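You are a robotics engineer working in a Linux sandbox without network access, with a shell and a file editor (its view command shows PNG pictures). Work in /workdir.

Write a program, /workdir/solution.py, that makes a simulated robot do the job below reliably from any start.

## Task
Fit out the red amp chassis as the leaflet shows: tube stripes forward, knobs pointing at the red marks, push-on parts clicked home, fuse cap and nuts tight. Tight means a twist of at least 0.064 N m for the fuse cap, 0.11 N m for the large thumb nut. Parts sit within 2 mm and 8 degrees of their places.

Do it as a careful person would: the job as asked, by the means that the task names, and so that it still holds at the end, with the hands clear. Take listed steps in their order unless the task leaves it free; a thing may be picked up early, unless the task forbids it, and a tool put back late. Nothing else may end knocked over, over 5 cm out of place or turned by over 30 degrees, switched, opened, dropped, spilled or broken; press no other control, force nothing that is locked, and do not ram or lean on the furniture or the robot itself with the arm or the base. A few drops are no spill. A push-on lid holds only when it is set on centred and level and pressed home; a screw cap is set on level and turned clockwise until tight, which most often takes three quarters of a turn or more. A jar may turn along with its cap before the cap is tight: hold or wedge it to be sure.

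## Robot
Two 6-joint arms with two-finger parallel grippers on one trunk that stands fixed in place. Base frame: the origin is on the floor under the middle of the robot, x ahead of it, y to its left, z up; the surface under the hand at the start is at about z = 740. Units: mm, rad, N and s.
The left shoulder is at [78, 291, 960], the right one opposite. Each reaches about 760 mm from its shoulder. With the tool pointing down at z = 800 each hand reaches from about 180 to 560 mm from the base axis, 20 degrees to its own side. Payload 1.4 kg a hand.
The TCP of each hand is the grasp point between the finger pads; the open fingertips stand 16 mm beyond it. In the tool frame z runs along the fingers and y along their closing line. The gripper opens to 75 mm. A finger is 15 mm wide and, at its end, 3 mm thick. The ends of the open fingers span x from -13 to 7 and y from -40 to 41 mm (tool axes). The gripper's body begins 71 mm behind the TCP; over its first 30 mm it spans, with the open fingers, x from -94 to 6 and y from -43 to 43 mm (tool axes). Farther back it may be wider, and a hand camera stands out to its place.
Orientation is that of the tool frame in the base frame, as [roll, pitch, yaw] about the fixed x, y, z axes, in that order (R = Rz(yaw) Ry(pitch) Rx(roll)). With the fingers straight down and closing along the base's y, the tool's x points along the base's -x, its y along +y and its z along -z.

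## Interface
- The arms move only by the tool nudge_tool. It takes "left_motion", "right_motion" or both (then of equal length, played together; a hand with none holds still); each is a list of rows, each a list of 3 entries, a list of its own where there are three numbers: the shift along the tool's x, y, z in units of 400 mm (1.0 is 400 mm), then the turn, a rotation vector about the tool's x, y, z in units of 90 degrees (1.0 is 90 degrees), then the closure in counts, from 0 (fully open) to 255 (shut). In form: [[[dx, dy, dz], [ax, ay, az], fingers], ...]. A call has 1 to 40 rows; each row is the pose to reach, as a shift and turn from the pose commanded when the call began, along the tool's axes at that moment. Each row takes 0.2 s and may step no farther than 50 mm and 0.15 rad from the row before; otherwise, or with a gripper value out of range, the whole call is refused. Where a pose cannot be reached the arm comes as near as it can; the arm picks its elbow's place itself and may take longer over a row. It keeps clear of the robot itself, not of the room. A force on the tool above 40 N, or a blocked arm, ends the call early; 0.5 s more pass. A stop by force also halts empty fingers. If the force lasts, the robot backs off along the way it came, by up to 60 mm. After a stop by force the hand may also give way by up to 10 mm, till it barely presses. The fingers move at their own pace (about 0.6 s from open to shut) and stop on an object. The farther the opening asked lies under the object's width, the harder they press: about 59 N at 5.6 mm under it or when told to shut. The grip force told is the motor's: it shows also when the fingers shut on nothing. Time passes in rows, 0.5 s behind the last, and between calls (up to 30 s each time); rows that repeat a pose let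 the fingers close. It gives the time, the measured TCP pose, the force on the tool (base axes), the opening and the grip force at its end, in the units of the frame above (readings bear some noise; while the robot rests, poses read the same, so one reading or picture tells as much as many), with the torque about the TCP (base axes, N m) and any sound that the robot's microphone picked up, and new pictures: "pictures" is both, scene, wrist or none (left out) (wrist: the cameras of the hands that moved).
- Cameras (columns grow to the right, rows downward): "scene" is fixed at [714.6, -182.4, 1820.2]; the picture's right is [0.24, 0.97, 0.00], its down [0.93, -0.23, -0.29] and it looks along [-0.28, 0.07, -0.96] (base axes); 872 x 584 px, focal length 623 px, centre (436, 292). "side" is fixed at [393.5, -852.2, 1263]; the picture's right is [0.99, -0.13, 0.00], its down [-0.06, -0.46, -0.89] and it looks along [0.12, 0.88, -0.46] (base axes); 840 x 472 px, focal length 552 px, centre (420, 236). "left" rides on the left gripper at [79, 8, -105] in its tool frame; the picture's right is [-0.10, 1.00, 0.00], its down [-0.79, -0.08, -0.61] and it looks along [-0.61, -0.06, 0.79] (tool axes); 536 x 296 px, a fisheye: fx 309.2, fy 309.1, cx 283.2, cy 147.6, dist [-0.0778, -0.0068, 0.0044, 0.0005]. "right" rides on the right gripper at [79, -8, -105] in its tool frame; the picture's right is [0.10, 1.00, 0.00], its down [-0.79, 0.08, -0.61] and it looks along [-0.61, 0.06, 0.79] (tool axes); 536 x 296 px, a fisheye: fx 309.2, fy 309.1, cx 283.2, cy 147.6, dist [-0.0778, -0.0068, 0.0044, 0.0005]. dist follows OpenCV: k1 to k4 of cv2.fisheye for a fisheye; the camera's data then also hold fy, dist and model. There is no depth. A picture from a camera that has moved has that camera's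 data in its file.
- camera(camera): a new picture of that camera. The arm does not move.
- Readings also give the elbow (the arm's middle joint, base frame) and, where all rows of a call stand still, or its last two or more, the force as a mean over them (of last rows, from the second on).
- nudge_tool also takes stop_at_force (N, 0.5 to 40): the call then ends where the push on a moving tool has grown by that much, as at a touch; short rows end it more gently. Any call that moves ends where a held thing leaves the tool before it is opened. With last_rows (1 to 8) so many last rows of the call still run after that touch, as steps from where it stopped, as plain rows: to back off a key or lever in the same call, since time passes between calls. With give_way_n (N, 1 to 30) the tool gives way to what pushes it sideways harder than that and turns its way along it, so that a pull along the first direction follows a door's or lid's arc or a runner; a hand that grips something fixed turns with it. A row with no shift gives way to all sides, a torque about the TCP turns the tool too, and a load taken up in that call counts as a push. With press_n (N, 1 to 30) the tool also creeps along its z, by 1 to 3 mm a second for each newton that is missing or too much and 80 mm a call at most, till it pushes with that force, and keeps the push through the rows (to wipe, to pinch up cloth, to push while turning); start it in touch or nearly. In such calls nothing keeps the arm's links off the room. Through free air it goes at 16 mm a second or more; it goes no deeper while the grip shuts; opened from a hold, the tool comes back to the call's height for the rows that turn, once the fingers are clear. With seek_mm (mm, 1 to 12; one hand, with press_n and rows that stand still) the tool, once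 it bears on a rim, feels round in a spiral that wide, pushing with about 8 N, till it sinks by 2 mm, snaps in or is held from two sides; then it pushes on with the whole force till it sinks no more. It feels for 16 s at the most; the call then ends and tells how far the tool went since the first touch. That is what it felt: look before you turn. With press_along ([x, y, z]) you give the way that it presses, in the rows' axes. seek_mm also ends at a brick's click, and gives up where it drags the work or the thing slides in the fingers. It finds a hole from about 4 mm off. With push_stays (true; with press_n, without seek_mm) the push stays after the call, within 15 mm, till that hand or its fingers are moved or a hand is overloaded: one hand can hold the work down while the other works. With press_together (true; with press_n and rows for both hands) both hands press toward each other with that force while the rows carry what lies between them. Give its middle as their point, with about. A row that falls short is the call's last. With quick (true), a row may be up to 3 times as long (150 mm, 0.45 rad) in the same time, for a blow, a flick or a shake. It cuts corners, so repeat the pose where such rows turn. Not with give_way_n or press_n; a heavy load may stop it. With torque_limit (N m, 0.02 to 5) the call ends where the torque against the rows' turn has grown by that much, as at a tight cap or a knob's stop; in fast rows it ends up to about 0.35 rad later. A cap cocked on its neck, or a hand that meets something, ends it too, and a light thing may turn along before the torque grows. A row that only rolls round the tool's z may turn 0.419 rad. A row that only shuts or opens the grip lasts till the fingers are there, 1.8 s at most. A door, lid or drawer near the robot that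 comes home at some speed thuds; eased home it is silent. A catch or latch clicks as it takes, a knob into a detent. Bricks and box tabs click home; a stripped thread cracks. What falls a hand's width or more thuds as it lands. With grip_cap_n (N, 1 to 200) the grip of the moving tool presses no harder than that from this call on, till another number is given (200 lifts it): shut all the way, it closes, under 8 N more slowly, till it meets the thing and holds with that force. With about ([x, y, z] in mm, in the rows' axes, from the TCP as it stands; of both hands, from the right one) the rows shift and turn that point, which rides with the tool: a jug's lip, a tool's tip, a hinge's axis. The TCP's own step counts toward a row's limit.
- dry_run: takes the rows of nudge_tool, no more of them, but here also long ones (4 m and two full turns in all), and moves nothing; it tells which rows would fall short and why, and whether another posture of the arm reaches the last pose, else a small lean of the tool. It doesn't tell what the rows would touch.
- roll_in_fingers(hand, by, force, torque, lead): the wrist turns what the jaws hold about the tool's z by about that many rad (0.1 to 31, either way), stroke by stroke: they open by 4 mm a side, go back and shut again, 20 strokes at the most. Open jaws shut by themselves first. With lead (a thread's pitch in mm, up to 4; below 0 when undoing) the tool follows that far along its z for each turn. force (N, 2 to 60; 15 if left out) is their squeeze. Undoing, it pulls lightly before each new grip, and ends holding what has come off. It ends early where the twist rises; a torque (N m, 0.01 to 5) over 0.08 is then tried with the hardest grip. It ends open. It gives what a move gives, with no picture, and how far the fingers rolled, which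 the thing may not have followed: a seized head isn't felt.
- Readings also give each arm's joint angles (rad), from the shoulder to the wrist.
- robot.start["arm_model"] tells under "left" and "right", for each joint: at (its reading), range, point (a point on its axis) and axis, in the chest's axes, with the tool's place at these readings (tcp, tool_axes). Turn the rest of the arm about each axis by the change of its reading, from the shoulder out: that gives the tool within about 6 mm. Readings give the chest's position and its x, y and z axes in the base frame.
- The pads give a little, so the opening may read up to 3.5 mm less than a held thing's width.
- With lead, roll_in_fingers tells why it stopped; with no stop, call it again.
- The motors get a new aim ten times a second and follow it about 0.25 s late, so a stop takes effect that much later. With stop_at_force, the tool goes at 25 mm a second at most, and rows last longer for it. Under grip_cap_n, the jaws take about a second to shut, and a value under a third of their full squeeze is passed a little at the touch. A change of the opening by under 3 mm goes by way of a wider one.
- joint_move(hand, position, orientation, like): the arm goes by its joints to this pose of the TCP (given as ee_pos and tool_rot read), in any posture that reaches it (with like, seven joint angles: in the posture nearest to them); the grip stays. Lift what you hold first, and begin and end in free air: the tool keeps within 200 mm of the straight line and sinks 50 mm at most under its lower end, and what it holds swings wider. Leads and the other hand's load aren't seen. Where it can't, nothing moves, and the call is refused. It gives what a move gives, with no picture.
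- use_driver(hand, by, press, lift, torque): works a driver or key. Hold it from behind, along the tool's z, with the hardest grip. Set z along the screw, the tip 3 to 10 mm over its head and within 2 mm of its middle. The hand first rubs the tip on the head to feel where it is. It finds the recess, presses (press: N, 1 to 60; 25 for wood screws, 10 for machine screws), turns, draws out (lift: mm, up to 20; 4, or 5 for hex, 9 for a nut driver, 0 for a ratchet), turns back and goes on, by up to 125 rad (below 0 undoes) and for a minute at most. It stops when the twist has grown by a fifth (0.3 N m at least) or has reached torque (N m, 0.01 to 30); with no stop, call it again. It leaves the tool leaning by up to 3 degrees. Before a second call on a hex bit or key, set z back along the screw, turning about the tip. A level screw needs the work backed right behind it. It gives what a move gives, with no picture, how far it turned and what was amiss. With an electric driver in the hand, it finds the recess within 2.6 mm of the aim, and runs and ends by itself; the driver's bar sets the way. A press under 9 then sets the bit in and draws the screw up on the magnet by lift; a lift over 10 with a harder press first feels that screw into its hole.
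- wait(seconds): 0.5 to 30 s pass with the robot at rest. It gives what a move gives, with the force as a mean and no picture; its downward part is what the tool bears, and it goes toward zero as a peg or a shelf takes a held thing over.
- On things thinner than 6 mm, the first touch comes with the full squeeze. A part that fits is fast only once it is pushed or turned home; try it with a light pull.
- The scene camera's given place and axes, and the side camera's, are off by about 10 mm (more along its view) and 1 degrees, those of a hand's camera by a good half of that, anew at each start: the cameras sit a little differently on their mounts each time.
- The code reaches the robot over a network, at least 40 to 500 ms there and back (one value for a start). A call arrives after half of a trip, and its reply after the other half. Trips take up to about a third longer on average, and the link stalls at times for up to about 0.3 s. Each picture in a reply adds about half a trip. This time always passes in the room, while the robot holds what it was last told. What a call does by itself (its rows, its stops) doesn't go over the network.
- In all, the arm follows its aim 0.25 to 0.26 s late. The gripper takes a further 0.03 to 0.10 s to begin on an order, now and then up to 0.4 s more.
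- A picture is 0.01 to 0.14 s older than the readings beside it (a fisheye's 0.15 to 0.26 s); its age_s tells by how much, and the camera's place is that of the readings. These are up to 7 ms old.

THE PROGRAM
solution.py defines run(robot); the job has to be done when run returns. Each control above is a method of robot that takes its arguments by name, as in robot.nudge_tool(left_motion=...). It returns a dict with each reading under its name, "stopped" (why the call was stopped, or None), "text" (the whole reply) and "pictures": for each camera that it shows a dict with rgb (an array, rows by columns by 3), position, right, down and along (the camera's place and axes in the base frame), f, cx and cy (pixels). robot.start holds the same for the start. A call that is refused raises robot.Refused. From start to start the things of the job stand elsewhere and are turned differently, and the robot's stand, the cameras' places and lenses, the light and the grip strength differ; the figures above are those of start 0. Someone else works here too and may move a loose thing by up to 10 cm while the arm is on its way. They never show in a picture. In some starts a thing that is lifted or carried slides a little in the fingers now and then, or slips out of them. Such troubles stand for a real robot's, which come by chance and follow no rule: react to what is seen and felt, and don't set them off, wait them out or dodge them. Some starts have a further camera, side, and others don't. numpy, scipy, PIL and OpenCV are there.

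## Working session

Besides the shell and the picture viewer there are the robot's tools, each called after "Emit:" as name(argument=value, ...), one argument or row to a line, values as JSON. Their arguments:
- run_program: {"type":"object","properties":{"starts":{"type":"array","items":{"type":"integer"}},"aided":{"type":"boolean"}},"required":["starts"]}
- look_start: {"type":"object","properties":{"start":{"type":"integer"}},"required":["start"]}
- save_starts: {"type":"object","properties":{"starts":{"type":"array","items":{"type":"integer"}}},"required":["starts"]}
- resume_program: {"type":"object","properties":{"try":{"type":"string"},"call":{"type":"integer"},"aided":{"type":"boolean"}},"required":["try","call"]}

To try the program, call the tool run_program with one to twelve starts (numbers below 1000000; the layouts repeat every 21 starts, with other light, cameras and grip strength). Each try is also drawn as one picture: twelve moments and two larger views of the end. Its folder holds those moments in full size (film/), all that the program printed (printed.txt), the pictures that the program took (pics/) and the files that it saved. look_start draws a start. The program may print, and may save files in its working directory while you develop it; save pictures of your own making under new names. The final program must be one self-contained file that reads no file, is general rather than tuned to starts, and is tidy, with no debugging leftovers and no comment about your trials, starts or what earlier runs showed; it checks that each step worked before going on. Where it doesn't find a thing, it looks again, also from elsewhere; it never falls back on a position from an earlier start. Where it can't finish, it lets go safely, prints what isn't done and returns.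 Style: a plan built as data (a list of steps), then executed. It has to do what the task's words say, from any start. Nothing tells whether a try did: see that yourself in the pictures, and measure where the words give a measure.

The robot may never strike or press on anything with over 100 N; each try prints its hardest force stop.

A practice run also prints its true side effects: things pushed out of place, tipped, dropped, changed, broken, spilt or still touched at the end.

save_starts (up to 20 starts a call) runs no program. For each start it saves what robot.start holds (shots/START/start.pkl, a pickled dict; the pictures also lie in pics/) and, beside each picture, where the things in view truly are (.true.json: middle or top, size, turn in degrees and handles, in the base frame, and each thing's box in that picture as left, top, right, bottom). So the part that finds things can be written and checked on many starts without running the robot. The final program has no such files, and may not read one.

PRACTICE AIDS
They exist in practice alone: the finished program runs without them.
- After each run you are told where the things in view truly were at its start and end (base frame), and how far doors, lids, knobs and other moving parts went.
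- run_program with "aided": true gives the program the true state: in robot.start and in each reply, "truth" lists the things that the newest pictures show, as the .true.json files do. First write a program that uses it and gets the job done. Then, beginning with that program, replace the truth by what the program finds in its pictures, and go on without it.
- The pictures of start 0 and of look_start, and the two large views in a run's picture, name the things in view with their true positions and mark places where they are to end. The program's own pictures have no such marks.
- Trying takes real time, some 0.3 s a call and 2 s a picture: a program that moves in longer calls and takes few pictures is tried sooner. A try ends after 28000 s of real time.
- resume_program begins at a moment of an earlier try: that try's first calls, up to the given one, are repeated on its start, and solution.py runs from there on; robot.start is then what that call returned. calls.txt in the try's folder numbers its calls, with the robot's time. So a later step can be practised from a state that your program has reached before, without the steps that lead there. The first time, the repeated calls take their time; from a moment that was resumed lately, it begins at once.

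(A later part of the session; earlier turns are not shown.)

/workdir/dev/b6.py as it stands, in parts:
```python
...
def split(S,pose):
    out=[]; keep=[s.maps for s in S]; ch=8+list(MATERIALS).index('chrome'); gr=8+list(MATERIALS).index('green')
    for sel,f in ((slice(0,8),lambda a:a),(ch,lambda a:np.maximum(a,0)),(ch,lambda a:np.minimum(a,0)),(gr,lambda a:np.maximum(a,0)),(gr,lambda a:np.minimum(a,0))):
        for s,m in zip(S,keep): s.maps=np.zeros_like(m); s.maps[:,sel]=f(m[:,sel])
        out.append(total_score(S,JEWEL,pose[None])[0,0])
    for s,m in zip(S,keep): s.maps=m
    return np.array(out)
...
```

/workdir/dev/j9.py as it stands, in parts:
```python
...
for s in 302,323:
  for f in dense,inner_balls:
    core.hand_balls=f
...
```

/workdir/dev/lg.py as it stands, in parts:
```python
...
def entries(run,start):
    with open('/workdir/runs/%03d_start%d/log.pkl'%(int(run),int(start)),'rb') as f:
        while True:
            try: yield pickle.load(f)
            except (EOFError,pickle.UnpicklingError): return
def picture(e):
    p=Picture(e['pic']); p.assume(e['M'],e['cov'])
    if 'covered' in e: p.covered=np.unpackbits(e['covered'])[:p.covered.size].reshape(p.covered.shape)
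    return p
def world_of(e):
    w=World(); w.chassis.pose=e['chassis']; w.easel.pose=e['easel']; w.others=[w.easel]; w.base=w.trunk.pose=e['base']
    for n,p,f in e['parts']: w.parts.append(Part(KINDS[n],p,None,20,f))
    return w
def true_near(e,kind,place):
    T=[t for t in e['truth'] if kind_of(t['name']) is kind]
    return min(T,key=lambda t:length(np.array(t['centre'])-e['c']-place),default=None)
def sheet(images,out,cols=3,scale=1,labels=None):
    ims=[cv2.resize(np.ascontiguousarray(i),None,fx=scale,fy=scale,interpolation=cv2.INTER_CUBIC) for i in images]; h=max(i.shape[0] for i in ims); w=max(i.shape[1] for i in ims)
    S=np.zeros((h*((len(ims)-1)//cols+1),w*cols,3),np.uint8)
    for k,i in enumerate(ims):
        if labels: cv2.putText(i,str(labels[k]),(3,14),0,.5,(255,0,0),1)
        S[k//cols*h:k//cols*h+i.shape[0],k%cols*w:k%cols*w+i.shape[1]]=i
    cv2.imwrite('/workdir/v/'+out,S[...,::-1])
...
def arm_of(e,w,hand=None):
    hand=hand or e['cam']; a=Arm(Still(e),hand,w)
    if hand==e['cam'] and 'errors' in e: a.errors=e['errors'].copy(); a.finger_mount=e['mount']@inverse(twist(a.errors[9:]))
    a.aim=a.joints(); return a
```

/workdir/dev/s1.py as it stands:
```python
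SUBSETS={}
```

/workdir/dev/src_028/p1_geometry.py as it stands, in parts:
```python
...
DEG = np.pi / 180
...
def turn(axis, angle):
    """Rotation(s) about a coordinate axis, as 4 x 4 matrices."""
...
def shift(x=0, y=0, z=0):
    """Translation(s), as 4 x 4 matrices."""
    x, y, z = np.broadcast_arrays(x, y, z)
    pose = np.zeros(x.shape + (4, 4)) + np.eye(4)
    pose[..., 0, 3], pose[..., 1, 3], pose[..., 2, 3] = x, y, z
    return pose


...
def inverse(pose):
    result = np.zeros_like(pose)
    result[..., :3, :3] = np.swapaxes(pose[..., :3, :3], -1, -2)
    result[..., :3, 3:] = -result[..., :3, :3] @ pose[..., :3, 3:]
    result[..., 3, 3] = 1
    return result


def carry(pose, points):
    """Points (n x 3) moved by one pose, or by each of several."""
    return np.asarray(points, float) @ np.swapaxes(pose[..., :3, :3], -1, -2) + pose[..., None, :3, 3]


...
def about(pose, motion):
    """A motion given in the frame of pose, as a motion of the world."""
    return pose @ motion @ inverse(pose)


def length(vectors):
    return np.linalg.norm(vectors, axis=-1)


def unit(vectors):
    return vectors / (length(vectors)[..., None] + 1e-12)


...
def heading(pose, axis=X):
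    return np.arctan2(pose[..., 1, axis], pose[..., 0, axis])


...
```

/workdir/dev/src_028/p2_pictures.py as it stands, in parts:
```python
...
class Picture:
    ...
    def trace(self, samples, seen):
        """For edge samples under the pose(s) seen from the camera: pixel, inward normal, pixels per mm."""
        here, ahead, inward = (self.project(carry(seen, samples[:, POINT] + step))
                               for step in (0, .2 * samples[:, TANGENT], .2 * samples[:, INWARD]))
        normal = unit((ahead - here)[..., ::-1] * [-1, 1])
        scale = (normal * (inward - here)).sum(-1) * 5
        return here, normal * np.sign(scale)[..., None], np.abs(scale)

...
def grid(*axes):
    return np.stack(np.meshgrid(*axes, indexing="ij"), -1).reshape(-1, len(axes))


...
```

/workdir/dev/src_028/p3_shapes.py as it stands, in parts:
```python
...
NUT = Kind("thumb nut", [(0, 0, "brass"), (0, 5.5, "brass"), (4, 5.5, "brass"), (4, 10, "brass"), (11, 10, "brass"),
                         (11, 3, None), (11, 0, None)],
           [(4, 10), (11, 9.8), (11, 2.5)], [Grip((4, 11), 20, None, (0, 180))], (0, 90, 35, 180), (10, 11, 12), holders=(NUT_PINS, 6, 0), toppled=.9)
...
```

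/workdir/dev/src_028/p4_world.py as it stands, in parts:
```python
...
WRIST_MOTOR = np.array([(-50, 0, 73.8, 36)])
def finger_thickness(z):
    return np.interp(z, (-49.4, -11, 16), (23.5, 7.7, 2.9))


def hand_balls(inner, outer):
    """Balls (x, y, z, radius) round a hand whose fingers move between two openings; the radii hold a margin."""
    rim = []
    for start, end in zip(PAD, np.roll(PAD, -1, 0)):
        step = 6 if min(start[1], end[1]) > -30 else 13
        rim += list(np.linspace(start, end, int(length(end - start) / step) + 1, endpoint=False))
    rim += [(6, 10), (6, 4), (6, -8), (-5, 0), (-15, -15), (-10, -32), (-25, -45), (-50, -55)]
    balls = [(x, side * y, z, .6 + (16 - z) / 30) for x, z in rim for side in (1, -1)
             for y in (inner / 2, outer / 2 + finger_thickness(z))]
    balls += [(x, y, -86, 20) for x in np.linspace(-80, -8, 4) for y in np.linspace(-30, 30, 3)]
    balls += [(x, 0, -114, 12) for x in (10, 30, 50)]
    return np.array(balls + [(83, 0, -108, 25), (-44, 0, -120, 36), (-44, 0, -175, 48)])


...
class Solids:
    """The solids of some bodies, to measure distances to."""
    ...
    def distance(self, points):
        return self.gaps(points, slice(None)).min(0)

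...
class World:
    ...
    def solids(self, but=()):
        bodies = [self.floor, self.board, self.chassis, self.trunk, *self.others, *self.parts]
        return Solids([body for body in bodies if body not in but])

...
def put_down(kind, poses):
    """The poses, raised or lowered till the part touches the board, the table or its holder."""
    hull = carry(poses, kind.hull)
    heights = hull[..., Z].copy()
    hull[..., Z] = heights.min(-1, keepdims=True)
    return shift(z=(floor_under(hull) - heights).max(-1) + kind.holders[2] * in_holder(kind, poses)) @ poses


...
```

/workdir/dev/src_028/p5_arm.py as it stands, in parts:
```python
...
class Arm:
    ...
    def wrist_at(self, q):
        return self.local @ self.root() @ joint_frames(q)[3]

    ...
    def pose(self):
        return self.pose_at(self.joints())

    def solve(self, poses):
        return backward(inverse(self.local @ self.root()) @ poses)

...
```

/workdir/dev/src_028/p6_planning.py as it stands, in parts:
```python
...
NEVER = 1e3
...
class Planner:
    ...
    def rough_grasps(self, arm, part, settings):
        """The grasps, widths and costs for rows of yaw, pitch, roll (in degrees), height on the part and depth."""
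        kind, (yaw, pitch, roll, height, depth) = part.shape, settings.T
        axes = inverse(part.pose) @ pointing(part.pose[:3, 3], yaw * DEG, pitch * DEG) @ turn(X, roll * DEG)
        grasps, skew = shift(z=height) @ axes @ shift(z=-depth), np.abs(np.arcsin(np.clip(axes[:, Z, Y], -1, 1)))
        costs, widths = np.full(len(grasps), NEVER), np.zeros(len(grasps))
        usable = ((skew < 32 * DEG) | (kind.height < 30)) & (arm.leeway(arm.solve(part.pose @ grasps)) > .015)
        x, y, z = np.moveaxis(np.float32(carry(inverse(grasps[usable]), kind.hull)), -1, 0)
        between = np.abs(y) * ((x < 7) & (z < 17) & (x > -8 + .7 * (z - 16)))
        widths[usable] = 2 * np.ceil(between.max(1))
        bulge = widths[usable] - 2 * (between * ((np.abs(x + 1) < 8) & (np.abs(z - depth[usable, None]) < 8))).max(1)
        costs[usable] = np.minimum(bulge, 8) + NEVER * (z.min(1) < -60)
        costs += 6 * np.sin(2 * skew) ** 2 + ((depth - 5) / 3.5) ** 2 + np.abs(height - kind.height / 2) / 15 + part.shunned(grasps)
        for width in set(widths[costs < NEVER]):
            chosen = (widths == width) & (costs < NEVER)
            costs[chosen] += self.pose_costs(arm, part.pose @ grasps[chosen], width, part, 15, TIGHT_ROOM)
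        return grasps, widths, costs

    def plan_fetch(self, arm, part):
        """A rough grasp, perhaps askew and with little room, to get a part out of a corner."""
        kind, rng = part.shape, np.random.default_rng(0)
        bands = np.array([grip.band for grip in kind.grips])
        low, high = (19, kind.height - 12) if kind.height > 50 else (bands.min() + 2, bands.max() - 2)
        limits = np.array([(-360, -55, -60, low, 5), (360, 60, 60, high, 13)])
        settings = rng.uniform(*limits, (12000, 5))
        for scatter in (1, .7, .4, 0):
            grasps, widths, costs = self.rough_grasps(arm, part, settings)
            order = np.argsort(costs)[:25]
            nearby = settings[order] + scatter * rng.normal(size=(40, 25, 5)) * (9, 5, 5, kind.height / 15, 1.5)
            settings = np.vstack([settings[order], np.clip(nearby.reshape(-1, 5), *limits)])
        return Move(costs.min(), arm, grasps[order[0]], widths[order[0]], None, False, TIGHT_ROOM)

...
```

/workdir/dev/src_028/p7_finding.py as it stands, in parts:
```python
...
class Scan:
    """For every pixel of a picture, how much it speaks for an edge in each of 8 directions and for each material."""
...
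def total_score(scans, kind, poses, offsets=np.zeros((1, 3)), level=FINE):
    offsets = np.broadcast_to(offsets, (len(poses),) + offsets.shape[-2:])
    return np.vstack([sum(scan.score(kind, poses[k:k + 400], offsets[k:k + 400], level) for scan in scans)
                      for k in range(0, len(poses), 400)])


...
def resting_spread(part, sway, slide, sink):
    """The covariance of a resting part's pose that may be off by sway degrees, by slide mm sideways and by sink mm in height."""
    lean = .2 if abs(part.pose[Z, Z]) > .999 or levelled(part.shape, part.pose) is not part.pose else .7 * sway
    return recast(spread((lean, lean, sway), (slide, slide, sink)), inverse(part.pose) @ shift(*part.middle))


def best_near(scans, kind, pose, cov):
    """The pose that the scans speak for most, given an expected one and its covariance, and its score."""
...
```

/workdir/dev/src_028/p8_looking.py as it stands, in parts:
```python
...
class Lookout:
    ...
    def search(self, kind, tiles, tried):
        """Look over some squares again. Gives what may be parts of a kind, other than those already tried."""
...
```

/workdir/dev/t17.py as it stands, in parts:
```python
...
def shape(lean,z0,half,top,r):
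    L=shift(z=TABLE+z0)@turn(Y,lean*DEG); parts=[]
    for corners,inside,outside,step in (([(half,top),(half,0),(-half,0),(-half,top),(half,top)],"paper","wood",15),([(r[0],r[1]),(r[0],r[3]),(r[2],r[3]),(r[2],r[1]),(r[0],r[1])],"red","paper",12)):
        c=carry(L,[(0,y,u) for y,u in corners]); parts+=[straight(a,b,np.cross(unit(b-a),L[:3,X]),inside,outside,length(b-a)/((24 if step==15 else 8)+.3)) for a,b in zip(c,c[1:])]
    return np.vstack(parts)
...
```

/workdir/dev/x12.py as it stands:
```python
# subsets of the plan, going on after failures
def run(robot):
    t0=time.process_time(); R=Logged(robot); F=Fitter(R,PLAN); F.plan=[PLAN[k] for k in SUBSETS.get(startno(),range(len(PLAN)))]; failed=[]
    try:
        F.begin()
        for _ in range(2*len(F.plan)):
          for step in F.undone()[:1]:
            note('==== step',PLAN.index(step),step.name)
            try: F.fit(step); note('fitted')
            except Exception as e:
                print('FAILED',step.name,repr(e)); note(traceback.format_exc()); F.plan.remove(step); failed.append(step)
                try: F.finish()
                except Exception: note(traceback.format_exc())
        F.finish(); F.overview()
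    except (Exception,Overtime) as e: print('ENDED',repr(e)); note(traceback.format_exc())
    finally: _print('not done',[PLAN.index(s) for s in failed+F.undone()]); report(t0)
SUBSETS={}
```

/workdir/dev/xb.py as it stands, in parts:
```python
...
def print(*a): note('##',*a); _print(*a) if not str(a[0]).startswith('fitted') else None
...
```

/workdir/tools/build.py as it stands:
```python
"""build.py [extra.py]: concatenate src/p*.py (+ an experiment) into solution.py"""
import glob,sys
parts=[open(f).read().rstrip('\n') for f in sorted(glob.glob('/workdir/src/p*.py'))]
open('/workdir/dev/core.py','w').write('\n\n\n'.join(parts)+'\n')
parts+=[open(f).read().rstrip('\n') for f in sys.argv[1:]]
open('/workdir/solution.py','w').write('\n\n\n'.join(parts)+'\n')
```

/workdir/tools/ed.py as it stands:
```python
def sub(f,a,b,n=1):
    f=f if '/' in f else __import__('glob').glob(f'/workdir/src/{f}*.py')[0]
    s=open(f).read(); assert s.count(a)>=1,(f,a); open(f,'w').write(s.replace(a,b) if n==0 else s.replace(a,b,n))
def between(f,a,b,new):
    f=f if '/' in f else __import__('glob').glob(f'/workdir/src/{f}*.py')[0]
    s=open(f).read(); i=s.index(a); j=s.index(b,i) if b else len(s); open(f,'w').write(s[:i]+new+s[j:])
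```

View /workdir/v/j8_302.png

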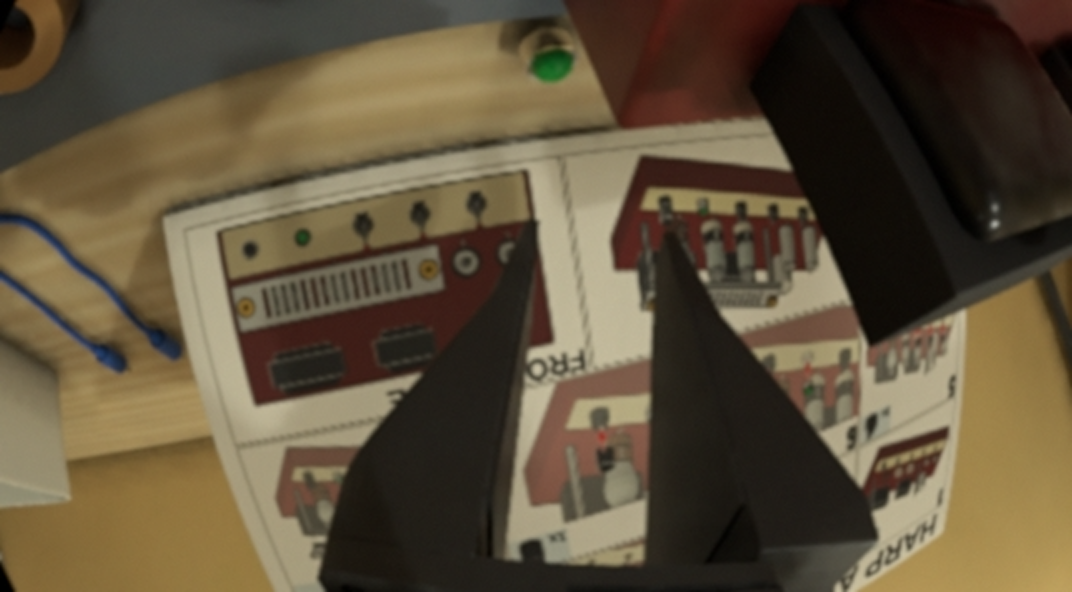

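```bash
cd /workdir/dev && cat > n1.py <<'EOF'
from lg import *
import itertools
flip=about(shift(*NUT.middle),turn(Y,np.pi))
for s in eval(sys.argv[1]):
    n0=int([l for l in open('/workdir/runs/028_start%d/trace.txt'%s) if '==== step 14' in l][0].split()[0])
    for k,g in itertools.groupby((e for e in entries(28,s) if e['n']>n0 and 'parts' in e),lambda e:'inspect' in e['tag'] or e['tag'].endswith('set_down/look')):
        g=list(g)
        if not k: continue
        w=world_of(g[-1]); nuts=[p for p in w.parts if p.shape is NUT and not p.fitted]
        eye=g[-1]['M']; part=min(nuts,key=lambda p:length(carry(inverse(eye),[p.middle])[0,:2]))
        t=[x for x in (true_near(e,NUT,part.middle) for e in g) if x and length(np.array(x['centre'])-g[0]['c']-part.middle)<15]
        c=np.array(t[-1]['centre'])-g[0]['c'] if t else part.middle
        P=[picture(e) for e in g]; scans=[Scan(p,w,[o for o in w.parts if o is not part],c) for p in P]; out=[]
        for F in np.eye(4),flip:
            part.pose=put_down(NUT,shift(*c[:2])@F); pose,sc=best_near(scans,NUT,part.pose,resting_spread(part,1,2,.3))
            out.append('%5.1f %s'%(sc,np.array([total_score([x],NUT,pose[None])[0,0] for x in scans])))
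        print(s,g[0]['n'],'true tilt',t[-1]['tilt'] if t else None,'up',out[0],'down',out[1],'elev',[int(np.arcsin(unit(p.pose[:3,3]-c)[Z])/DEG) for p in P],[int(length(p.pose[:3,3]-c)) for p in P])
EOF
time (python3 n1.py "[318]" & python3 n1.py "[294,295,296,300,301]"; wait)
```

```text
318 837 true tilt None up  31.5 [17.1 14.3] down  10.6 [12.5 -1.8] elev [47, 47] [140, 140]
318 931 true tilt 0 up  26.8 [11.3 15.5] down  13.4 [12.7  0.6] elev [47, 58] [170, 173]
318 967 true tilt 180 up  19.7 [ 6.4 13.3] down  20.4 [16.   4.4] elev [46, 47] [139, 169]
318 1025 true tilt None up  13.4 [10.8  2.6] down  25.1 [15.8  9.3] elev [54, 36] [174, 140]
318 1050 true tilt None up  15.4 [6.5 8.9] down  10.2 [ 0.2 10. ] elev [25, 47] [167, 137]
318 1107 true tilt None up  17.5 [ 5.6 11.9] down  16.0 [ 5.4 10.5] elev [55, 47] [176, 138]
318 1166 true tilt 180 up  10.1 [10.2 -0.1] down  15.4 [13.4  2.1] elev [56, 35] [171, 142]
318 1311 true tilt 180 up  14.4 [8.6 5.7] down  21.6 [11.7 10. ] elev [57, 37] [181, 139]
318 1338 true tilt 180 up  11.7 [-0.5 12.2] down  14.2 [4.3 9.9] elev [22, 38] [171, 142]
318 1363 true tilt 90 up   6.9 [5.2 1.7] down   7.8 [7.2 0.7] elev [76, 37] [182, 137]
318 1388 true tilt 0 up  27.7 [18.7  9. ] down  16.2 [15.9  0.3] elev [87, 36] [186, 140]
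294 867 true tilt None up  32.1 [15.  17.1] down  14.3 [13.1  1.2] elev [48, 47] [140, 138]
294 1010 true tilt 0 up  22.3 [11.1 11.2] down   6.1 [0.3 5.8] elev [49, 57] [167, 172]
294 1036 true tilt 0 up  26.8 [14.6 12.2] down  16.7 [14.8  1.9] elev [73, 36] [174, 141]
295 843 true tilt None up  24.3 [ 9.7 14.6] down  16.1 [ 0.7 15.4] elev [67, 53] [170, 261]
295 936 true tilt None up  21.2 [10.2 10.9] down  13.7 [13.   0.7] elev [68, 47] [168, 205]
296 897 true tilt None up  26.4 [16.1 10.3] down   9.7 [0.8 8.9] elev [48, 48] [141, 140]
296 1006 true tilt 0 up  27.7 [12.6 15. ] down   9.6 [-2.8 12.4] elev [48, 47] [139, 138]
300 672 true tilt 0 up  23.9 [15.3  8.6] down  11.6 [12.  -0.4] elev [47, 38] [140, 140]
300 705 true tilt 0 up  31.0 [14.6 16.4] down  14.0 [ 1.4 12.6] elev [47, 47] [139, 143]
300 803 true tilt 0 up  14.5 [9.5 5. ] down   7.1 [6.6 0.5] elev [38, 28] [209, 171]
300 827 true tilt 0 up  19.9 [ 9.8 10. ] down  21.1 [16.1  5.1] elev [70, 46] [173, 139]
301 884 true tilt None up  27.9 [15.4 12.5] down  11.3 [ 1.2 10.1] elev [37, 49] [140, 170]
301 976 true tilt 0 up  29.3 [13.4 15.9] down  13.8 [-0.9 14.6] elev [37, 48] [139, 170]
real	0m7.300s
user	0m9.352s
sys	0m0.744s
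```

```bash
cd /workdir && cat > /tmp/e.py <<'EOF'
from ed import *
sub('p4','''    balls += [(x, y, -86, 20)''','''    balls += [(7.5 - finger_thickness(z) / 2, side * (outer + finger_thickness(z) - 3) / 2, z, finger_thickness(z) / 2)
              for z in range(-64, -15, 8) for side in (1, -1)]
    balls += [(x, y, -86, 20)''')
sub('p6','''for rows of yaw, pitch, roll (in degrees), height on the part and depth."""
        kind, (yaw, pitch, roll, height, depth) = part.shape, settings.T''','''for rows of yaw, pitch, roll (in degrees), height on the part, and its x and z in the hand."""
        kind, (yaw, pitch, roll, height, aside, depth) = part.shape, settings.T''')
sub('p6','@ axes @ shift(z=-depth), np.abs','@ axes @ shift(-aside, 0, -depth), np.abs')
sub('p6','''        for width in set(widths[costs < NEVER]):''','''        costs += (aside / 1.5) ** 2 + (part.pose[Z, Z] < -.9) * np.maximum(10 - np.abs(pitch - 12) / 3.5, 0)    # a slant helps to turn it over
        for width in set(widths[costs < NEVER]):''')
sub('p6','''(-360, -55, -60, low, 5), (360, 60, 60, high, 13)])
        settings = rng.uniform(*limits, (12000, 5))
        for scatter in (1, .7, .4, 0):''','''(-360, -55, -60, low, -3.5, 5), (360, 60, 60, high, 3.5, 13)])
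        settings = rng.uniform(*limits, (20000, 6))
        for scatter in (1, 1, .7, .7, .4, .4, .2, .2, 0):''')
sub('p6','''size=(40, 25, 5)) * (9, 5, 5, kind.height / 15, 1.5)
            settings = np.vstack([settings[order], np.clip(nearby.reshape(-1, 5), *limits)])''','''size=(40, 25, 6)) * (9, 5, 5, kind.height / 15, 1.5, 1.5)
            settings = np.vstack([settings[order], np.clip(nearby.reshape(-1, 6), *limits)])''')
EOF
PYTHONPATH=tools python3 /tmp/e.py && python3 tools/build.py dev/xb.py dev/x12.py dev/s1.py && grep -n "^def shift" -A8 src/p1* && grep -n "^def pointing" -A5 src/p*.py && cd dev && sed -i 's/for f in dense,inner_balls:/for f in old,dense:/' j9.py && python3 j9.py
```

```text
57:def shift(x=0, y=0, z=0):
58-    """Translation(s), as 4 x 4 matrices."""
59-    x, y, z = np.broadcast_arrays(x, y, z)
60-    pose = np.zeros(x.shape + (4, 4)) + np.eye(4)
61-    pose[..., 0, 3], pose[..., 1, 3], pose[..., 2, 3] = x, y, z
62-    return pose
63-
64-
65-def twist(vector):
src/p1_geometry.py:201:def pointing(place, yaw, pitch):
src/p1_geometry.py-202-    """The tool pose(s) at a place, with the fingers swung forward from straight down."""
src/p1_geometry.py-203-    return shift(*place) @ turn(Z, yaw) @ turn(Y, -np.asarray(pitch)) @ DOWN
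302 hand_balls cost 27.6 w 20.0 q [  1.9  78.8  39.7  24.2 -37.6  -3.9] leeway 0.084 [[-76.0, -9.0, -65.0], [-46.0, 77.0, 44.0], [46.0, 63.0, -62.0]] [ 122.6 -173.8  762.3] 0.3s jewel band in tool [[ 4.4 -0.7 13.8]]
      0 0.9 [  6.  -15.9  16.    0.6] [ 132.9 -176.6  741.5]
      1 0.6 [  83.    0. -108.   25.] [   9.7 -248.8  775.7]
      2 -0.5 [  6.   26.  -24.    0.6] [  94.9 -169.3  784.7]
      corner [[ -7.8  35.  -37.6]]
302 dense cost 28.7 w 20.0 q [  1.5  79.6  38.5  24.5 -38.6  -1.9] leeway 0.077 [[-77.0, -5.0, -63.0], [-44.0, 77.0, 47.0], [46.0, 64.0, -61.0]] [ 122.7 -174.1  762.2] 0.4s jewel band in tool [[ 4.4 -0.7 13.9]]
      0 0.5 [  6.  -15.9  16.    0.6] [ 132.4 -176.4  741.1]
      1 1.1 [  83.    0. -108.   25.] [   8.9 -247.6  775.9]
      2 0.1 [  6.   26.  -24.    0.6] [  95.6 -169.8  785.4]
      corner [[ -6.6  36.1 -37. ]]
323 hand_balls cost 27.6 w 20.0 q [  2.5  79.3  38.9  24.4 -38.3  -3. ] leeway 0.079 [[-76.0, -7.0, -64.0], [-45.0, 77.0, 45.0], [46.0, 64.0, -62.0]] [ 122.6 -174.   762.2] 0.3s jewel band in tool [[ 4.3 -0.7 13.9]]
      0 0.7 [  6.  -15.9  16.    0.6] [ 132.6 -176.5  741.3]
      1 0.7 [  83.    0. -108.   25.] [   9.5 -248.9  775.5]
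      2 -0.3 [  6.   26.  -24.    0.6] [  95.1 -169.8  785. ]
      corner [[ -7.3  35.5 -37.3]]
323 dense cost 29.2 w 20.0 q [  2.5  80.   37.4  25.6 -38.3  -3. ] leeway 0.071 [[-77.0, -7.0, -64.0], [-45.0, 77.0, 46.0], [46.0, 64.0, -62.0]] [ 122.9 -173.9  762.1] 0.4s jewel band in tool [[ 4.5 -0.7 13.7]]
      0 0.5 [  6.  -15.9  16.    0.6] [ 132.8 -176.3  741.1]
      1 0.6 [  83.    0. -108.   25.] [   9.9 -248.7  776.1]
      2 0.1 [  6.   26.  -24.    0.6] [  95.5 -169.6  785.1]
      corner [[ -6.8  35.6 -37.6]]
```

```bash
cd /workdir && f(){ grep -v "  pic\|near " runs/028_start$1/trace.txt | grep -B$3 -A$4 -m1 "$2" | cut -c1-170; echo -----; }; f 298 "popped loose" 16 3; grep "====\|heard\|##" runs/028_start298/trace.txt | sed -n '14,34p' | cut -c1-130; f 300 "held off" 14 10; f 301 "held off" 8 3; f 294 "does not click" 18 1
```

```text
 438  959s plan carry left cost 2.6 final True width 21 tool pitch 40 to [-68.  50. 807.] t0
 441  974s    settled hover 0.4deg [-0.  -0.7  2. ]
 442  974s    held knob[-67.4  50.5 841.4] t0 y-0 | true-est [-0.6  0.5 -0.4] t0 y-1 open 19.3
 443  976s    slid insert [ 0.8 -1.   2.4]
 445  981s    settled insert 0.2deg [ 0.1 -0.4  0.3]
 447  984s    settled insert 0.3deg [ 0.1  0.1 -0.3]
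 449  985s    slid probe [ 0.1  0.5 -0.5]
 450  988s    height dip 6.80 xy [ 1.5 -0. ] aim [ 0.  -0.   2.5]
 451  990s    height dip 5.20 xy [1.6 0.5] aim [-0.8  0.7 -0.2]
 452  991s    slid click [-2.   0.4 -4.5]
 453  992s    !! click/push_home/press ['heard: snap']  
 453  992s    press 4 origin [-67.2  50.2 805.7] z 825.9 lag 0.0 T 0.090 open 19.3 grip 40 rows 2
 454  993s    press 4 origin [-67.   50.2 805.9] z 826.1 lag -0.1 T 0.110 open 19.3 grip 40 rows 1
 455  994s    !! let_go/open_to/press ['heard: pop']  
 455  994s    press 4 origin  z 822.4 lag 0.4 T -0.010 open 30.3 grip 1 rows 1
 456  996s    slid let_go [-0.   0.5 -0.8]
 456  996s ## second knob: something has popped loose
 456  996s plan pick left cost 0.9 final True width 30 tool pitch 20 to [-68.  50. 807.] t0 grasp at [ 0.1  0.4 26.3] pick pitch 20
 459 1004s    settled pick 0.2deg [-0.  -0.4  2.4]
 460 1004s     refined fit knob[-68.2  49.  815.8] t1 y-0 | true-est [2.2 1.  1.2] t0 y-1
-----
 384  850s    !! click/push_home/press ['heard: snap']  
 391  860s ==== step 7 first knob
 417  914s    !! click/push_home/press ['heard: snap']  
 425  923s ==== step 8 second knob
 453  992s    !! click/push_home/press ['heard: snap']  
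 455  994s    !! let_go/open_to/press ['heard: pop']  
 456  996s ## second knob: something has popped loose
 464 1012s    !! fit/pick/shut ['heard: snap']  
 465 1014s    !! lifts/rise/follow ['heard: pop']  
 476 1030s    !! click/push_home/press ['heard: snap']  
 483 1041s ==== step 9 third knob
 522 1129s    !! click/push_home/press ['heard: snap']  
 529 1140s ==== step 10 fuse
 555 1199s ==== step 11 pilot jewel
 675 1448s    !! click_from_above/push_home/press ['heard: snap']  
 678 1452s ==== step 12 fuse cap
 761 1683s ==== step 13 guard
 796 1765s ==== step 14 first thumb nut
 927 2124s ==== step 15 second thumb nut
 188  440s    slid click [-0.3  0.2 -1.2]
 189  441s    !! click/push_home/press ['heard: snap']  
 189  441s    press 4 origin [-10.6  91.6 803. ] z 864.5 lag 0.1 T -0.040 open 27.1 grip 42 rows 2
 190  442s    press 4 origin [-10.9  91.6 803. ] z 864.5 lag 0.0 T -0.040 open 27.1 grip 42 rows 1
 191  443s    press 4 origin  z 856.9 lag -0.1 T -0.030 open 49.2 grip 0 rows 1
 192  445s    slid let_go [-0.  -1.1  1.4]
 192  445s fitted
 192  445s ==== step 3 second shield
 197  458s     refined find shield[-28.4 404.9 772.9] t0 y-16 p1.00/1.00 | true-est [-0.6 -0.9  0.1] t0 y106
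 197  458s inspected shield[-28.5 404.3 773. ] t0 y8 -> shield[-28.4 404.9 772.9] t0 y-16 p1.00/1.00 | true-est [-0.6 -0.9  0.1] t0 y106 score 57
 197  458s plan pick left cost 2.4 final True width 27 tool pitch 10 to [ -9.9 138.1 806. ] t0 grasp at [-0.4 -0.3 43.2] pick pitch 10
 200  471s    settled pick 0.2deg [0.5 0.1 0.7]
 201  471s     refined fit shield[-28.2 404.2 772.7] t0 y-16 p1.00/1.00 | true-est [-0.8 -0.2  0.3] t0 y106
 202  473s    slid pick [ 0.4 -0.  -7.4]
 206  482s ## second shield: the hand is held off its place
 211  492s     refined find shield[-27.8 404.7 772.9] t0 y-9 p1.00/1.00 | true-est [-1.2 -0.7  0.1] t0 y106
 211  492s inspected shield[-28.2 404.2 772.7] t0 y-16 -> shield[-27.8 404.7 772.9] t0 y-9 p1.00/1.00 | true-est [-1.2 -0.7  0.1] t0 y106 score 47
 211  492s plan pick left cost 2.4 final True width 27 tool pitch 10 to [ -9.9 138.1 806. ] t0 grasp at [ 0.   0.5 43.2] pick pitch 10
 214  504s    settled pick 0.3deg [1.  0.  1.2]
 215  504s     refined fit shield[-28.6 404.9 772.1] t0 y-8 p1.00/1.00 | true-est [-0.4 -0.9  0.9] t0 y106
 216  506s    slid pick [0.8 0.2 0.2]
 218  512s    settled pick 0.2deg [0.1 0.  0. ]
 219  513s    shut 45 N open 26.9
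 220  515s plan carry left cost 2.3 final True width 27 tool pitch 10 to [ -9.9 138.1 806. ] t0
 223  527s    settled hover 0.3deg [ 1.3 -0.4  0.6]
-----
 446  897s     refined find power tube[  88.1 -258.5  791.4] t0 y-135 p0.19/0.04 | true-est [-1.1 -0.5  0.6] t0 y173
 448  900s     refined find power tube[  88.  -258.3  791.5] t0 y-135 p0.20/0.04 | true-est [-1.  -0.7  0.5] t0 y173
 451  910s     refined find power tube[  87.9 -258.4  791.5] t0 y-135 p0.20/0.04 | true-est [-0.9 -0.6  0.5] t0 y173
 451  910s inspected power tube[  87.5 -258.   791.5] t0 y-11 -> power tube[  87.9 -258.4  791.5] t0 y-135 p0.20/0.04 | true-est [-0.9 -0.6  0.5] t0 y173 score 121
 451  910s plan pick right cost 2.5 final True width 29 tool pitch 30 to [ -25.  -310.   751.4] t0 grasp at [ 0.5 -1.8 54.3] pick pitch 30
 454  922s    settled pick 0.1deg [-0.2 -1.2  1.3]
 455  922s     refined fit power tube[  88.6 -259.9  791.4] t0 y-157 p0.26/0.05 | true-est [-1.6  0.9  0.6] t0 y173
 456  925s    slid pick [20.1  3.3  1.1]
 460  933s ## second power tube: the hand is held off its place
 468  954s inspected power tube[  88.6 -259.9  791.4] t0 y-157 -> None
 481  984s sorted; missing [] guard[-165.6   -0.2  766.5] t0 y-0 376; thumb nut[-116.7 -259.3  754.5] t0 y-31 92; knob[-148.3  231.3  759. ] t0 y-65 62; thumb nut[-153.3 
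 485 1002s     refined find power tube[ 175.8 -326.8  755.9] t92 y-120 p0.18/0.04 | true-est [ 1.2  0.8 -0.9] t92 y-117
-----
 500  989s     refined fit knob[-209.2  230.7  759.4] t0 y-78 | true-est [ 0.2  0.3 -0.4] t0 y-79
 501  992s    slid pick [ 0.6 -1.5 -1.1]
 504  999s    settled pick 0.4deg [-1.2  0.2 -1.2]
 505 1001s    shut 45 N open 21.2
 506 1002s plan carry left cost 2.0 final True width 21 tool pitch 30 to [-68.2 -10.1 807. ] t0
 508 1010s    settled hover 0.2deg [2.3 0.1 1.6]
 510 1010s    held knob[-71.9 -10.5 838.6] t0 y-0 | true-est [ 1.9 -0.5  3.4] t11 y-3 open 21.2
 511 1012s    slid insert [2.3 0.3 0.6]
 514 1020s    settled insert 0.1deg [ 0.5 -1.2  2.2]
 519 1028s    settled insert 0.2deg [0.9 0.3 1.5]
 522 1030s    slid probe [ 0.4 -0.1  1.1]
 523 1032s    height dip 4.57 xy [ 1.  -0.3] aim [ 0.  -0.   2.5]
 524 1033s    slid click [-0.3  1.  -3.1]
 525 1034s    press 4 origin [-67.9  -9.8 805.6] z 825.3 lag -0.2 T 0.010 open 20.8 grip 41 rows 2
 526 1035s    press 8 origin [-69.7 -11.2 803.4] z 823.1 lag 0.1 T 0.000 open 20.8 grip 40 rows 2
 527 1036s    press 14 origin [-70.9 -10.4 801.7] z 821.5 lag 0.1 T 0.010 open 20.8 grip 41 rows 2
 528 1038s    press 20 origin [-72.9  -8.6 799.4] z 819.2 lag 0.1 T 0.010 open 20.8 grip 40 rows 2
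 529 1039s    press 25 origin [-74.5  -8.4 797.2] z 817.0 lag 0.2 T 0.020 open 20.8 grip 40 rows 2
 529 1039s ## first knob: it does not click home
 530 1041s plan carry left cost 2.0 final True width 21 tool pitch 30 to [-68.2 -10.1 807. ] t0
-----
```

```bash
cd /workdir/dev && awk '$1>=453 && $1<=461' ../runs/028_start301/moves.txt | cut -c1-200; grep -n "force" ../runs/027_start304/trace.txt | head -3 | cut -c1-250; cat > k1.py <<'EOF'
from lg import *
E=[e for e in entries(28,301) if 450<=e['n']<=464 and 'parts' in e]
e=next(e for e in E if e['n']==455)
w=world_of(e); a=arm_of(e,w); part=min(w.parts,key=lambda p:length(p.middle-(88,-259,791)))
H0=e['M']@inverse(e['mount']); print('standoff',H0[:3,3],(H0[:3,:3].T*100).round().tolist(),'read',e['read']['right_ee_pos'],'easel',w.easel.pose[:2,3],heading(w.easel.pose)/DEG)
for pos in (89.5,-258.5,803.3),(69,-262,802):
    H=H0.copy(); H[:3,3]=pos; q=a.solve(H); B=hand_balls(41,41); pts=carry(H,B[:,:3]); print(pos,'q',q/DEG)
    for n,b in enumerate([w.floor,w.board,w.chassis,w.easel,w.trunk,*w.parts]):
        g=Solids([b]).distance(pts)-B[:,3]; k=g.argmin(); gm=Solids([b]).distance(carry(a.wrist_at(q),WRIST_MOTOR[:,:3]))-36
        if min(g[k],gm)<25: print('  ',getattr(b.shape,'name',n),b.pose[:3,3],'%.1f'%g[k],B[k],pts[k],'motor',gm)
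print([(t['name'],np.array(t['centre'])-e['c'],t['tilt']) for e in E for t in e['truth'] if 'power' in t['name']])
sheet([e['pic']['rgb'] for e in E],'k1.png',2,1,[e['n'] for e in E])
EOF
python3 k1.py
```

```text
453 919 r pick/go/follow rows33 pos[559.5, -133.4, 826.7] F[-8.0, -4.3, -0.4] T[0.02, -0.03, 0.0] open41.1 grip0  
454 922 r pick/settle/shake rows9 pos[559.1, -135.9, 825.9] F[1.1, 0.4, -0.7] T[0.0, 0.01, 0.0] open41.1 grip0  
456 925 r pick/slide/follow rows11 pos[578.5, -164.7, 801.6] F[-7.6, -2.1, 1.2] T[0.38, -0.17, 0.6] open41.1 grip0  
457 928 r pick/settle/shake rows9 pos[578.5, -165.3, 799.8] F[-7.8, -3.4, 0.7] T[0.2, -0.31, 0.57] open41.1 grip0  
458 930 r pick/settle/shake rows9 pos[579.2, -167.2, 801.2] F[0.0, -0.4, 1.6] T[0.31, -0.18, 0.71] open41.1 grip0  
459 932 r pick/settle/shake rows9 pos[578.4, -167.7, 799.9] F[-11.5, -3.8, 1.8] T[0.32, -0.5, 0.81] open41.1 grip0  
460 933 r pick/settle/synchronise rows0 pos[575.5, -166.5, 798.4] F[-3.3, -1.0, -0.2] T[0.03, 0.06, 0.03] open41.1 grip0  
461 937 r go_to_best/go/follow rows14 pos[598.6, -159.8, 805.2] F[0.5, 0.6, -1.2] T[-0.04, 0.07, -0.07] open41.1 grip0  
386: 452 1126s    !! pick/settle/shake [] stopped in row 6 (right hand): the force on the tool passed its limit at 40 N (the readings are from after the stop); the commanded pose is now the measured one 
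387: 452 1126s ## first power tube: stopped in row 6 (right hand): the force on the tool passed its limit at 40 N (the readings are from after the stop); the commanded pose is now the measured one
standoff [  48.  -233.9  825.4] [[-75.0, 43.0, -50.0], [50.0, 87.0, 0.0], [43.0, -25.0, -87.0]] read [559.1, -135.9, 825.9] easel [187.9 -30.6] -10.393865467920174
(89.5, -258.5, 803.3) q [18.1 60.2 58.  41.3 21.3 43.2]
   2 [ 0.3 -0.   0. ] 15.1 [  83.    0. -108.   25.] [ -19.8 -196.   855.3] motor [98.9]
   power tube [  87.9 -258.4  749. ] 4.3 [  6.  -20.5  16.    0.6] [  81.8 -277.7  786.4] motor [120.8]
(69, -262, 802) q [18.4 54.7 68.8 36.1 21.4 43.6]
   1 [0. 0. 0.] 20.7 [  6.  -23.4  16.    0.6] [  59.8 -283.7  785.1] motor [184.6]
   power tube [  87.9 -258.4  749. ] -7.4 [-17.3  20.5   1.3   1.1] [  92.8 -252.   809.5] motor [119.3]
[('black power tube', array([  87., -259.,  792.]), 0), ('black power tube', array([-10.,   8., 849.]), 0), ('black power tube', array([  87., -259.,  792.]), 0), ('black power tube', array([-10.,   8., 849.]), 0), ('black power tube', array([ 177., -326.,  755.]), 92), ('black power tube', array([-10.,   8., 849.]), 0)]
```

View /workdir/v/k1.png

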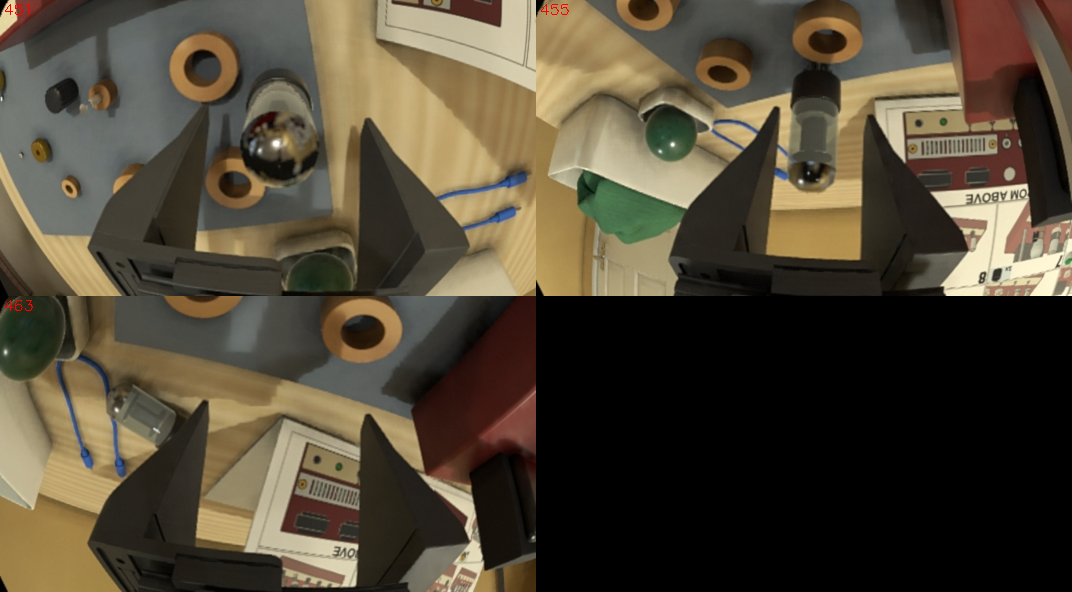

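```bash
cd /workdir/dev && cat > k2.py <<'EOF'
from lg import *
import os,re
G=grid(np.arange(40,125,5),np.arange(-90,91,2),np.arange(-145,-70,5))
for d in sorted(glob.glob('../runs/02[5-8]_start*')):
    if not os.path.exists(d+'/log.pkl'): continue
    ev=[(int(l.split()[0]),l.split('##')[1].strip()[:50]) for l in open(d+'/trace.txt') if '##' in l and re.search('held off|force on|blocked|not where',l)][:3]
    if not ev: continue
    run,s=re.findall(r'\d+',d); M={int(l.split()[0]):l for l in open(d+'/moves.txt')}; last={}
    for e in entries(run,s):
        if e['n']>ev[-1][0]: break
        for n,_ in ev:
            if e['n']<n and 'parts' in e: last[n]=e
    for n,what in ev:
        e=last[n]; l=M[n] if 'synchronise' not in M[n] else M[n-1]; pos=np.array(eval(re.search(r'pos(\[.*?\])',l).group(1))); w=world_of(e); h=e['cam']
        H=e['M']@inverse(e['mount']); H[:3,3]+=pos-e['read'][h+'_ee_pos']; op=float(re.search(r'open([\d.]+)',l).group(1))
        S=w.solids([w.parts[e['holding']]] if e['holding'] else []); g=S.distance(carry(H,G)); I=G[g<0]
        B=hand_balls(op,op); gb=S.distance(carry(H,B[:,:3]))-B[:,3]
        F,T=(np.array(eval(re.search(k+r'(\[.*?\])',l).group(1)))@H[:3,:3] for k in (' F',' T'))
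        print(run,s,n,h,what,'| ball gap %.1f'%gb.min(),B[gb.argmin()],'F',F,'T',T*1000)
        for side in 1,-1:
            J=I[I[:,1]*side>0]
            if len(J): K=J[np.abs(J[:,1])<np.abs(J[:,1]).min()+1]; C=J[(abs(J[:,0]-83)<13)&(abs(J[:,2]+108)<13)]; print('      side',side,'nearest',K.mean(0),'on camera line',np.abs(C[:,1]).min() if len(C) else None)
EOF
time python3 k2.py; cd ..; python3 - <<'EOF'
import cv2,numpy as np
a=cv2.imread('shots/0/pics/000_scene.png') if cv2.imread('shots/0/pics/000_scene.png') is not None else cv2.imread('start0/pics/000_scene.png')
b=cv2.imread('start0/pics/000_side.png')
A=cv2.resize(a[90:260,340:760],None,fx=3,fy=3,interpolation=cv2.INTER_CUBIC); B=cv2.resize(b[0:200,200:620],None,fx=3,fy=3,interpolation=cv2.INTER_CUBIC)
cv2.imwrite('v/cam.png',np.clip(np.vstack([A,B])/255.,0,1)**.6*255)
EOF
```

```text
027 304 452 right first power tube: stopped in row 6 (right hand): t | ball gap 3.1 [  1.7 -20.4  16.    0.6] F [-7.1  3.3  4.5] T [ 5.2 70.   8.4]
027 305 756 right guard: the hand is held off its place | ball gap 4.2 [  6.  -23.8  16.    0.6] F [0.6 6.  1.2] T [-96.3  63.  432.8]
027 305 762 right guard: the hand is held off its place | ball gap 6.0 [  6.  -23.8  16.    0.6] F [1.1 7.6 0.8] T [-10.4 -66.8 398.5]
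027 305 773 right guard: the hand is held off its place | ball gap 23.1 [  6.  -26.5  16.    0.6] F [1.  1.  0.5] T [ 15.5 -98.3  26.4]
027 311 789 left guard: the hand is held off its place | ball gap 38.3 [ 6.  26.6 16.   0.6] F [ 0.  -5.7  1.1] T [ 54.8 -20.3 -83.6]
027 314 1107 right second thumb nut: the hand is held off its place | ball gap 0.8 [-13.9 -16.    6.2   0.9] F [ 0.2  1.4 -7.1] T [ 94.4 -65.5  14.2]
028 300 206 left second shield: the hand is held off its place | ball gap 4.5 [  2.6  23.  -16.    4.9] F [ 3.4 -0.2 -6.5] T [-221.  -617.8  -89.4]
028 301 460 right second power tube: the hand is held off its place | ball gap -11.2 [-17.3  20.6   1.3   1.1] F [ 6.1 -9.  -5.6] T [-861.  -274.4 -438.1]
      side 1 nearest [120.  30. -75.] on camera line 56
real	0m1.168s
user	0m0.886s
sys	0m0.374s
[ WARN:0@0.073] global loadsave.cpp:1063 imwrite_ Unsupported depth image for selected encoder is fallbacked to CV_8U.
```

View /workdir/v/cam.png

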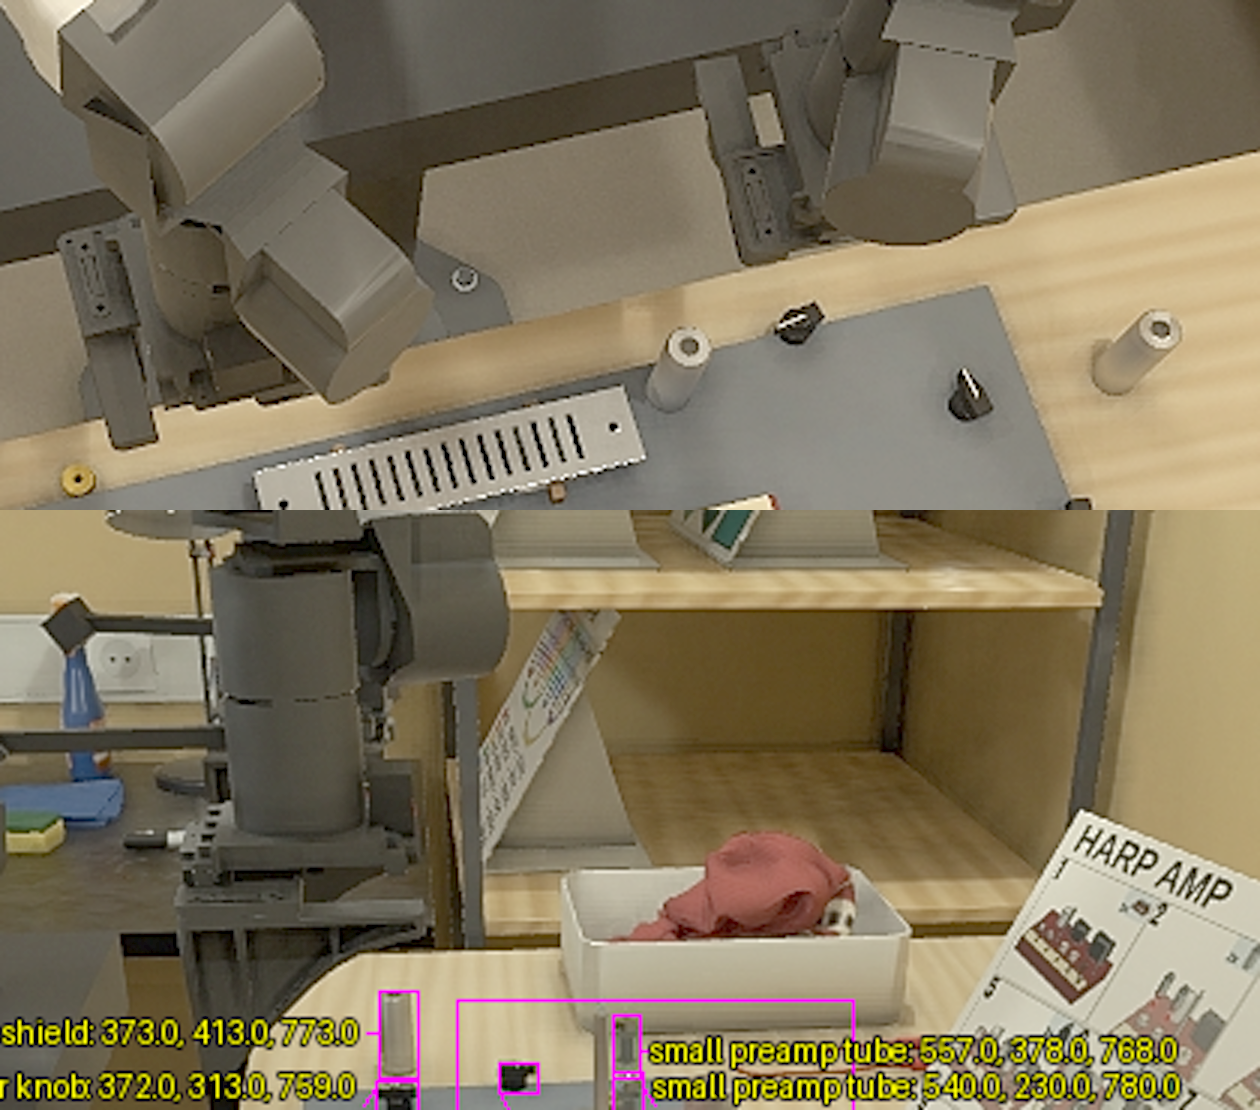

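```bash
cd /workdir && ls runs/028_start301/film | head -20; cat dev/x16.py | head -40; python3 - <<'EOF'
import cv2,numpy as np,glob
F=sorted(glob.glob('runs/028_start301/film/*'))[:12]
I=[cv2.imread(f) for f in F]; print([i.shape for i in I][:2])
h,w=I[0].shape[:2]
I=[cv2.resize(i,(w*2//3,h*2//3),interpolation=cv2.INTER_AREA) for i in I if i.shape==I[0].shape][1:10]
cv2.imwrite('v/cam.png',(np.clip(np.vstack([np.hstack(I[k:k+3]) for k in (0,3,6)])/255.,0,1)**.7*255).astype(np.uint8))
EOF
```

```text
00_0s.png
01_57s.png
02_143s.png
03_225s.png
04_353s.png
05_561s.png
06_864s.png
07_1038s.png
08_1284s.png
09_1581s.png
10_2068s.png
11_2360s.png
def run(robot):
    R=Logged(robot); F=Fitter(R,PLAN); w=F.world
    F.explore=lambda *a,**k:None; F.sort_out=lambda *a,**k:None
    F.begin(); n=startno()
    arm=F.arms[n%2]; y=POSTS[n%2]; side=arm.side; out=open('out.txt','w')
    arm.friction=.8*np.array([.22,.42,.3,.26,.25,.25])*DEG
    top=carry(w.chassis.pose,[(TUBE_ROW,y,933)])[0]
    def pose(x,d,z): return pointing(top+(x,side*d,z),0,0)
    F.go(arm,pose(-30,100,-60)); arm.shake(arm.aim); F.look(arm)
    for opening in ((18,),(32,))[n//2%2]:
      arm.open_to(opening)
      for z in (-92,-78,-64):
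        for x in (0,-14,-28,-45,-62,-78,-92):
            arm.slide(pose(x,82,z)); arm.shake(arm.aim); rows=[]; T0=np.array(arm.reading[arm.hand+'_wrist_torque'])
            for d in np.arange(78,20,-3.):
                try: arm.send(arm.solve(pose(x,d,z)))
                except Trouble as t: rows.append('STOP'); break
                p=carry(inverse(arm.pose()),[top])[0]; T=np.array(arm.reading[arm.hand+'_wrist_torque'])-T0
                rows.append('%.0f:%.1f:%.2f'%(d,abs(p[Y]),T[X]))
                if abs(p[Y])-d>4.5 or length(T)>.8: break
            print(opening,x,z,rows[-4:],file=out,flush=True) if 0 else (out.write('%d %d %d %s\n'%(opening,x,z,' '.join(rows[-4:]))),out.flush())
            arm.slide(pose(x,82,z))
    arm.slide(pose(-30,100,-20))
[(400, 640, 3), (400, 640, 3)]
```

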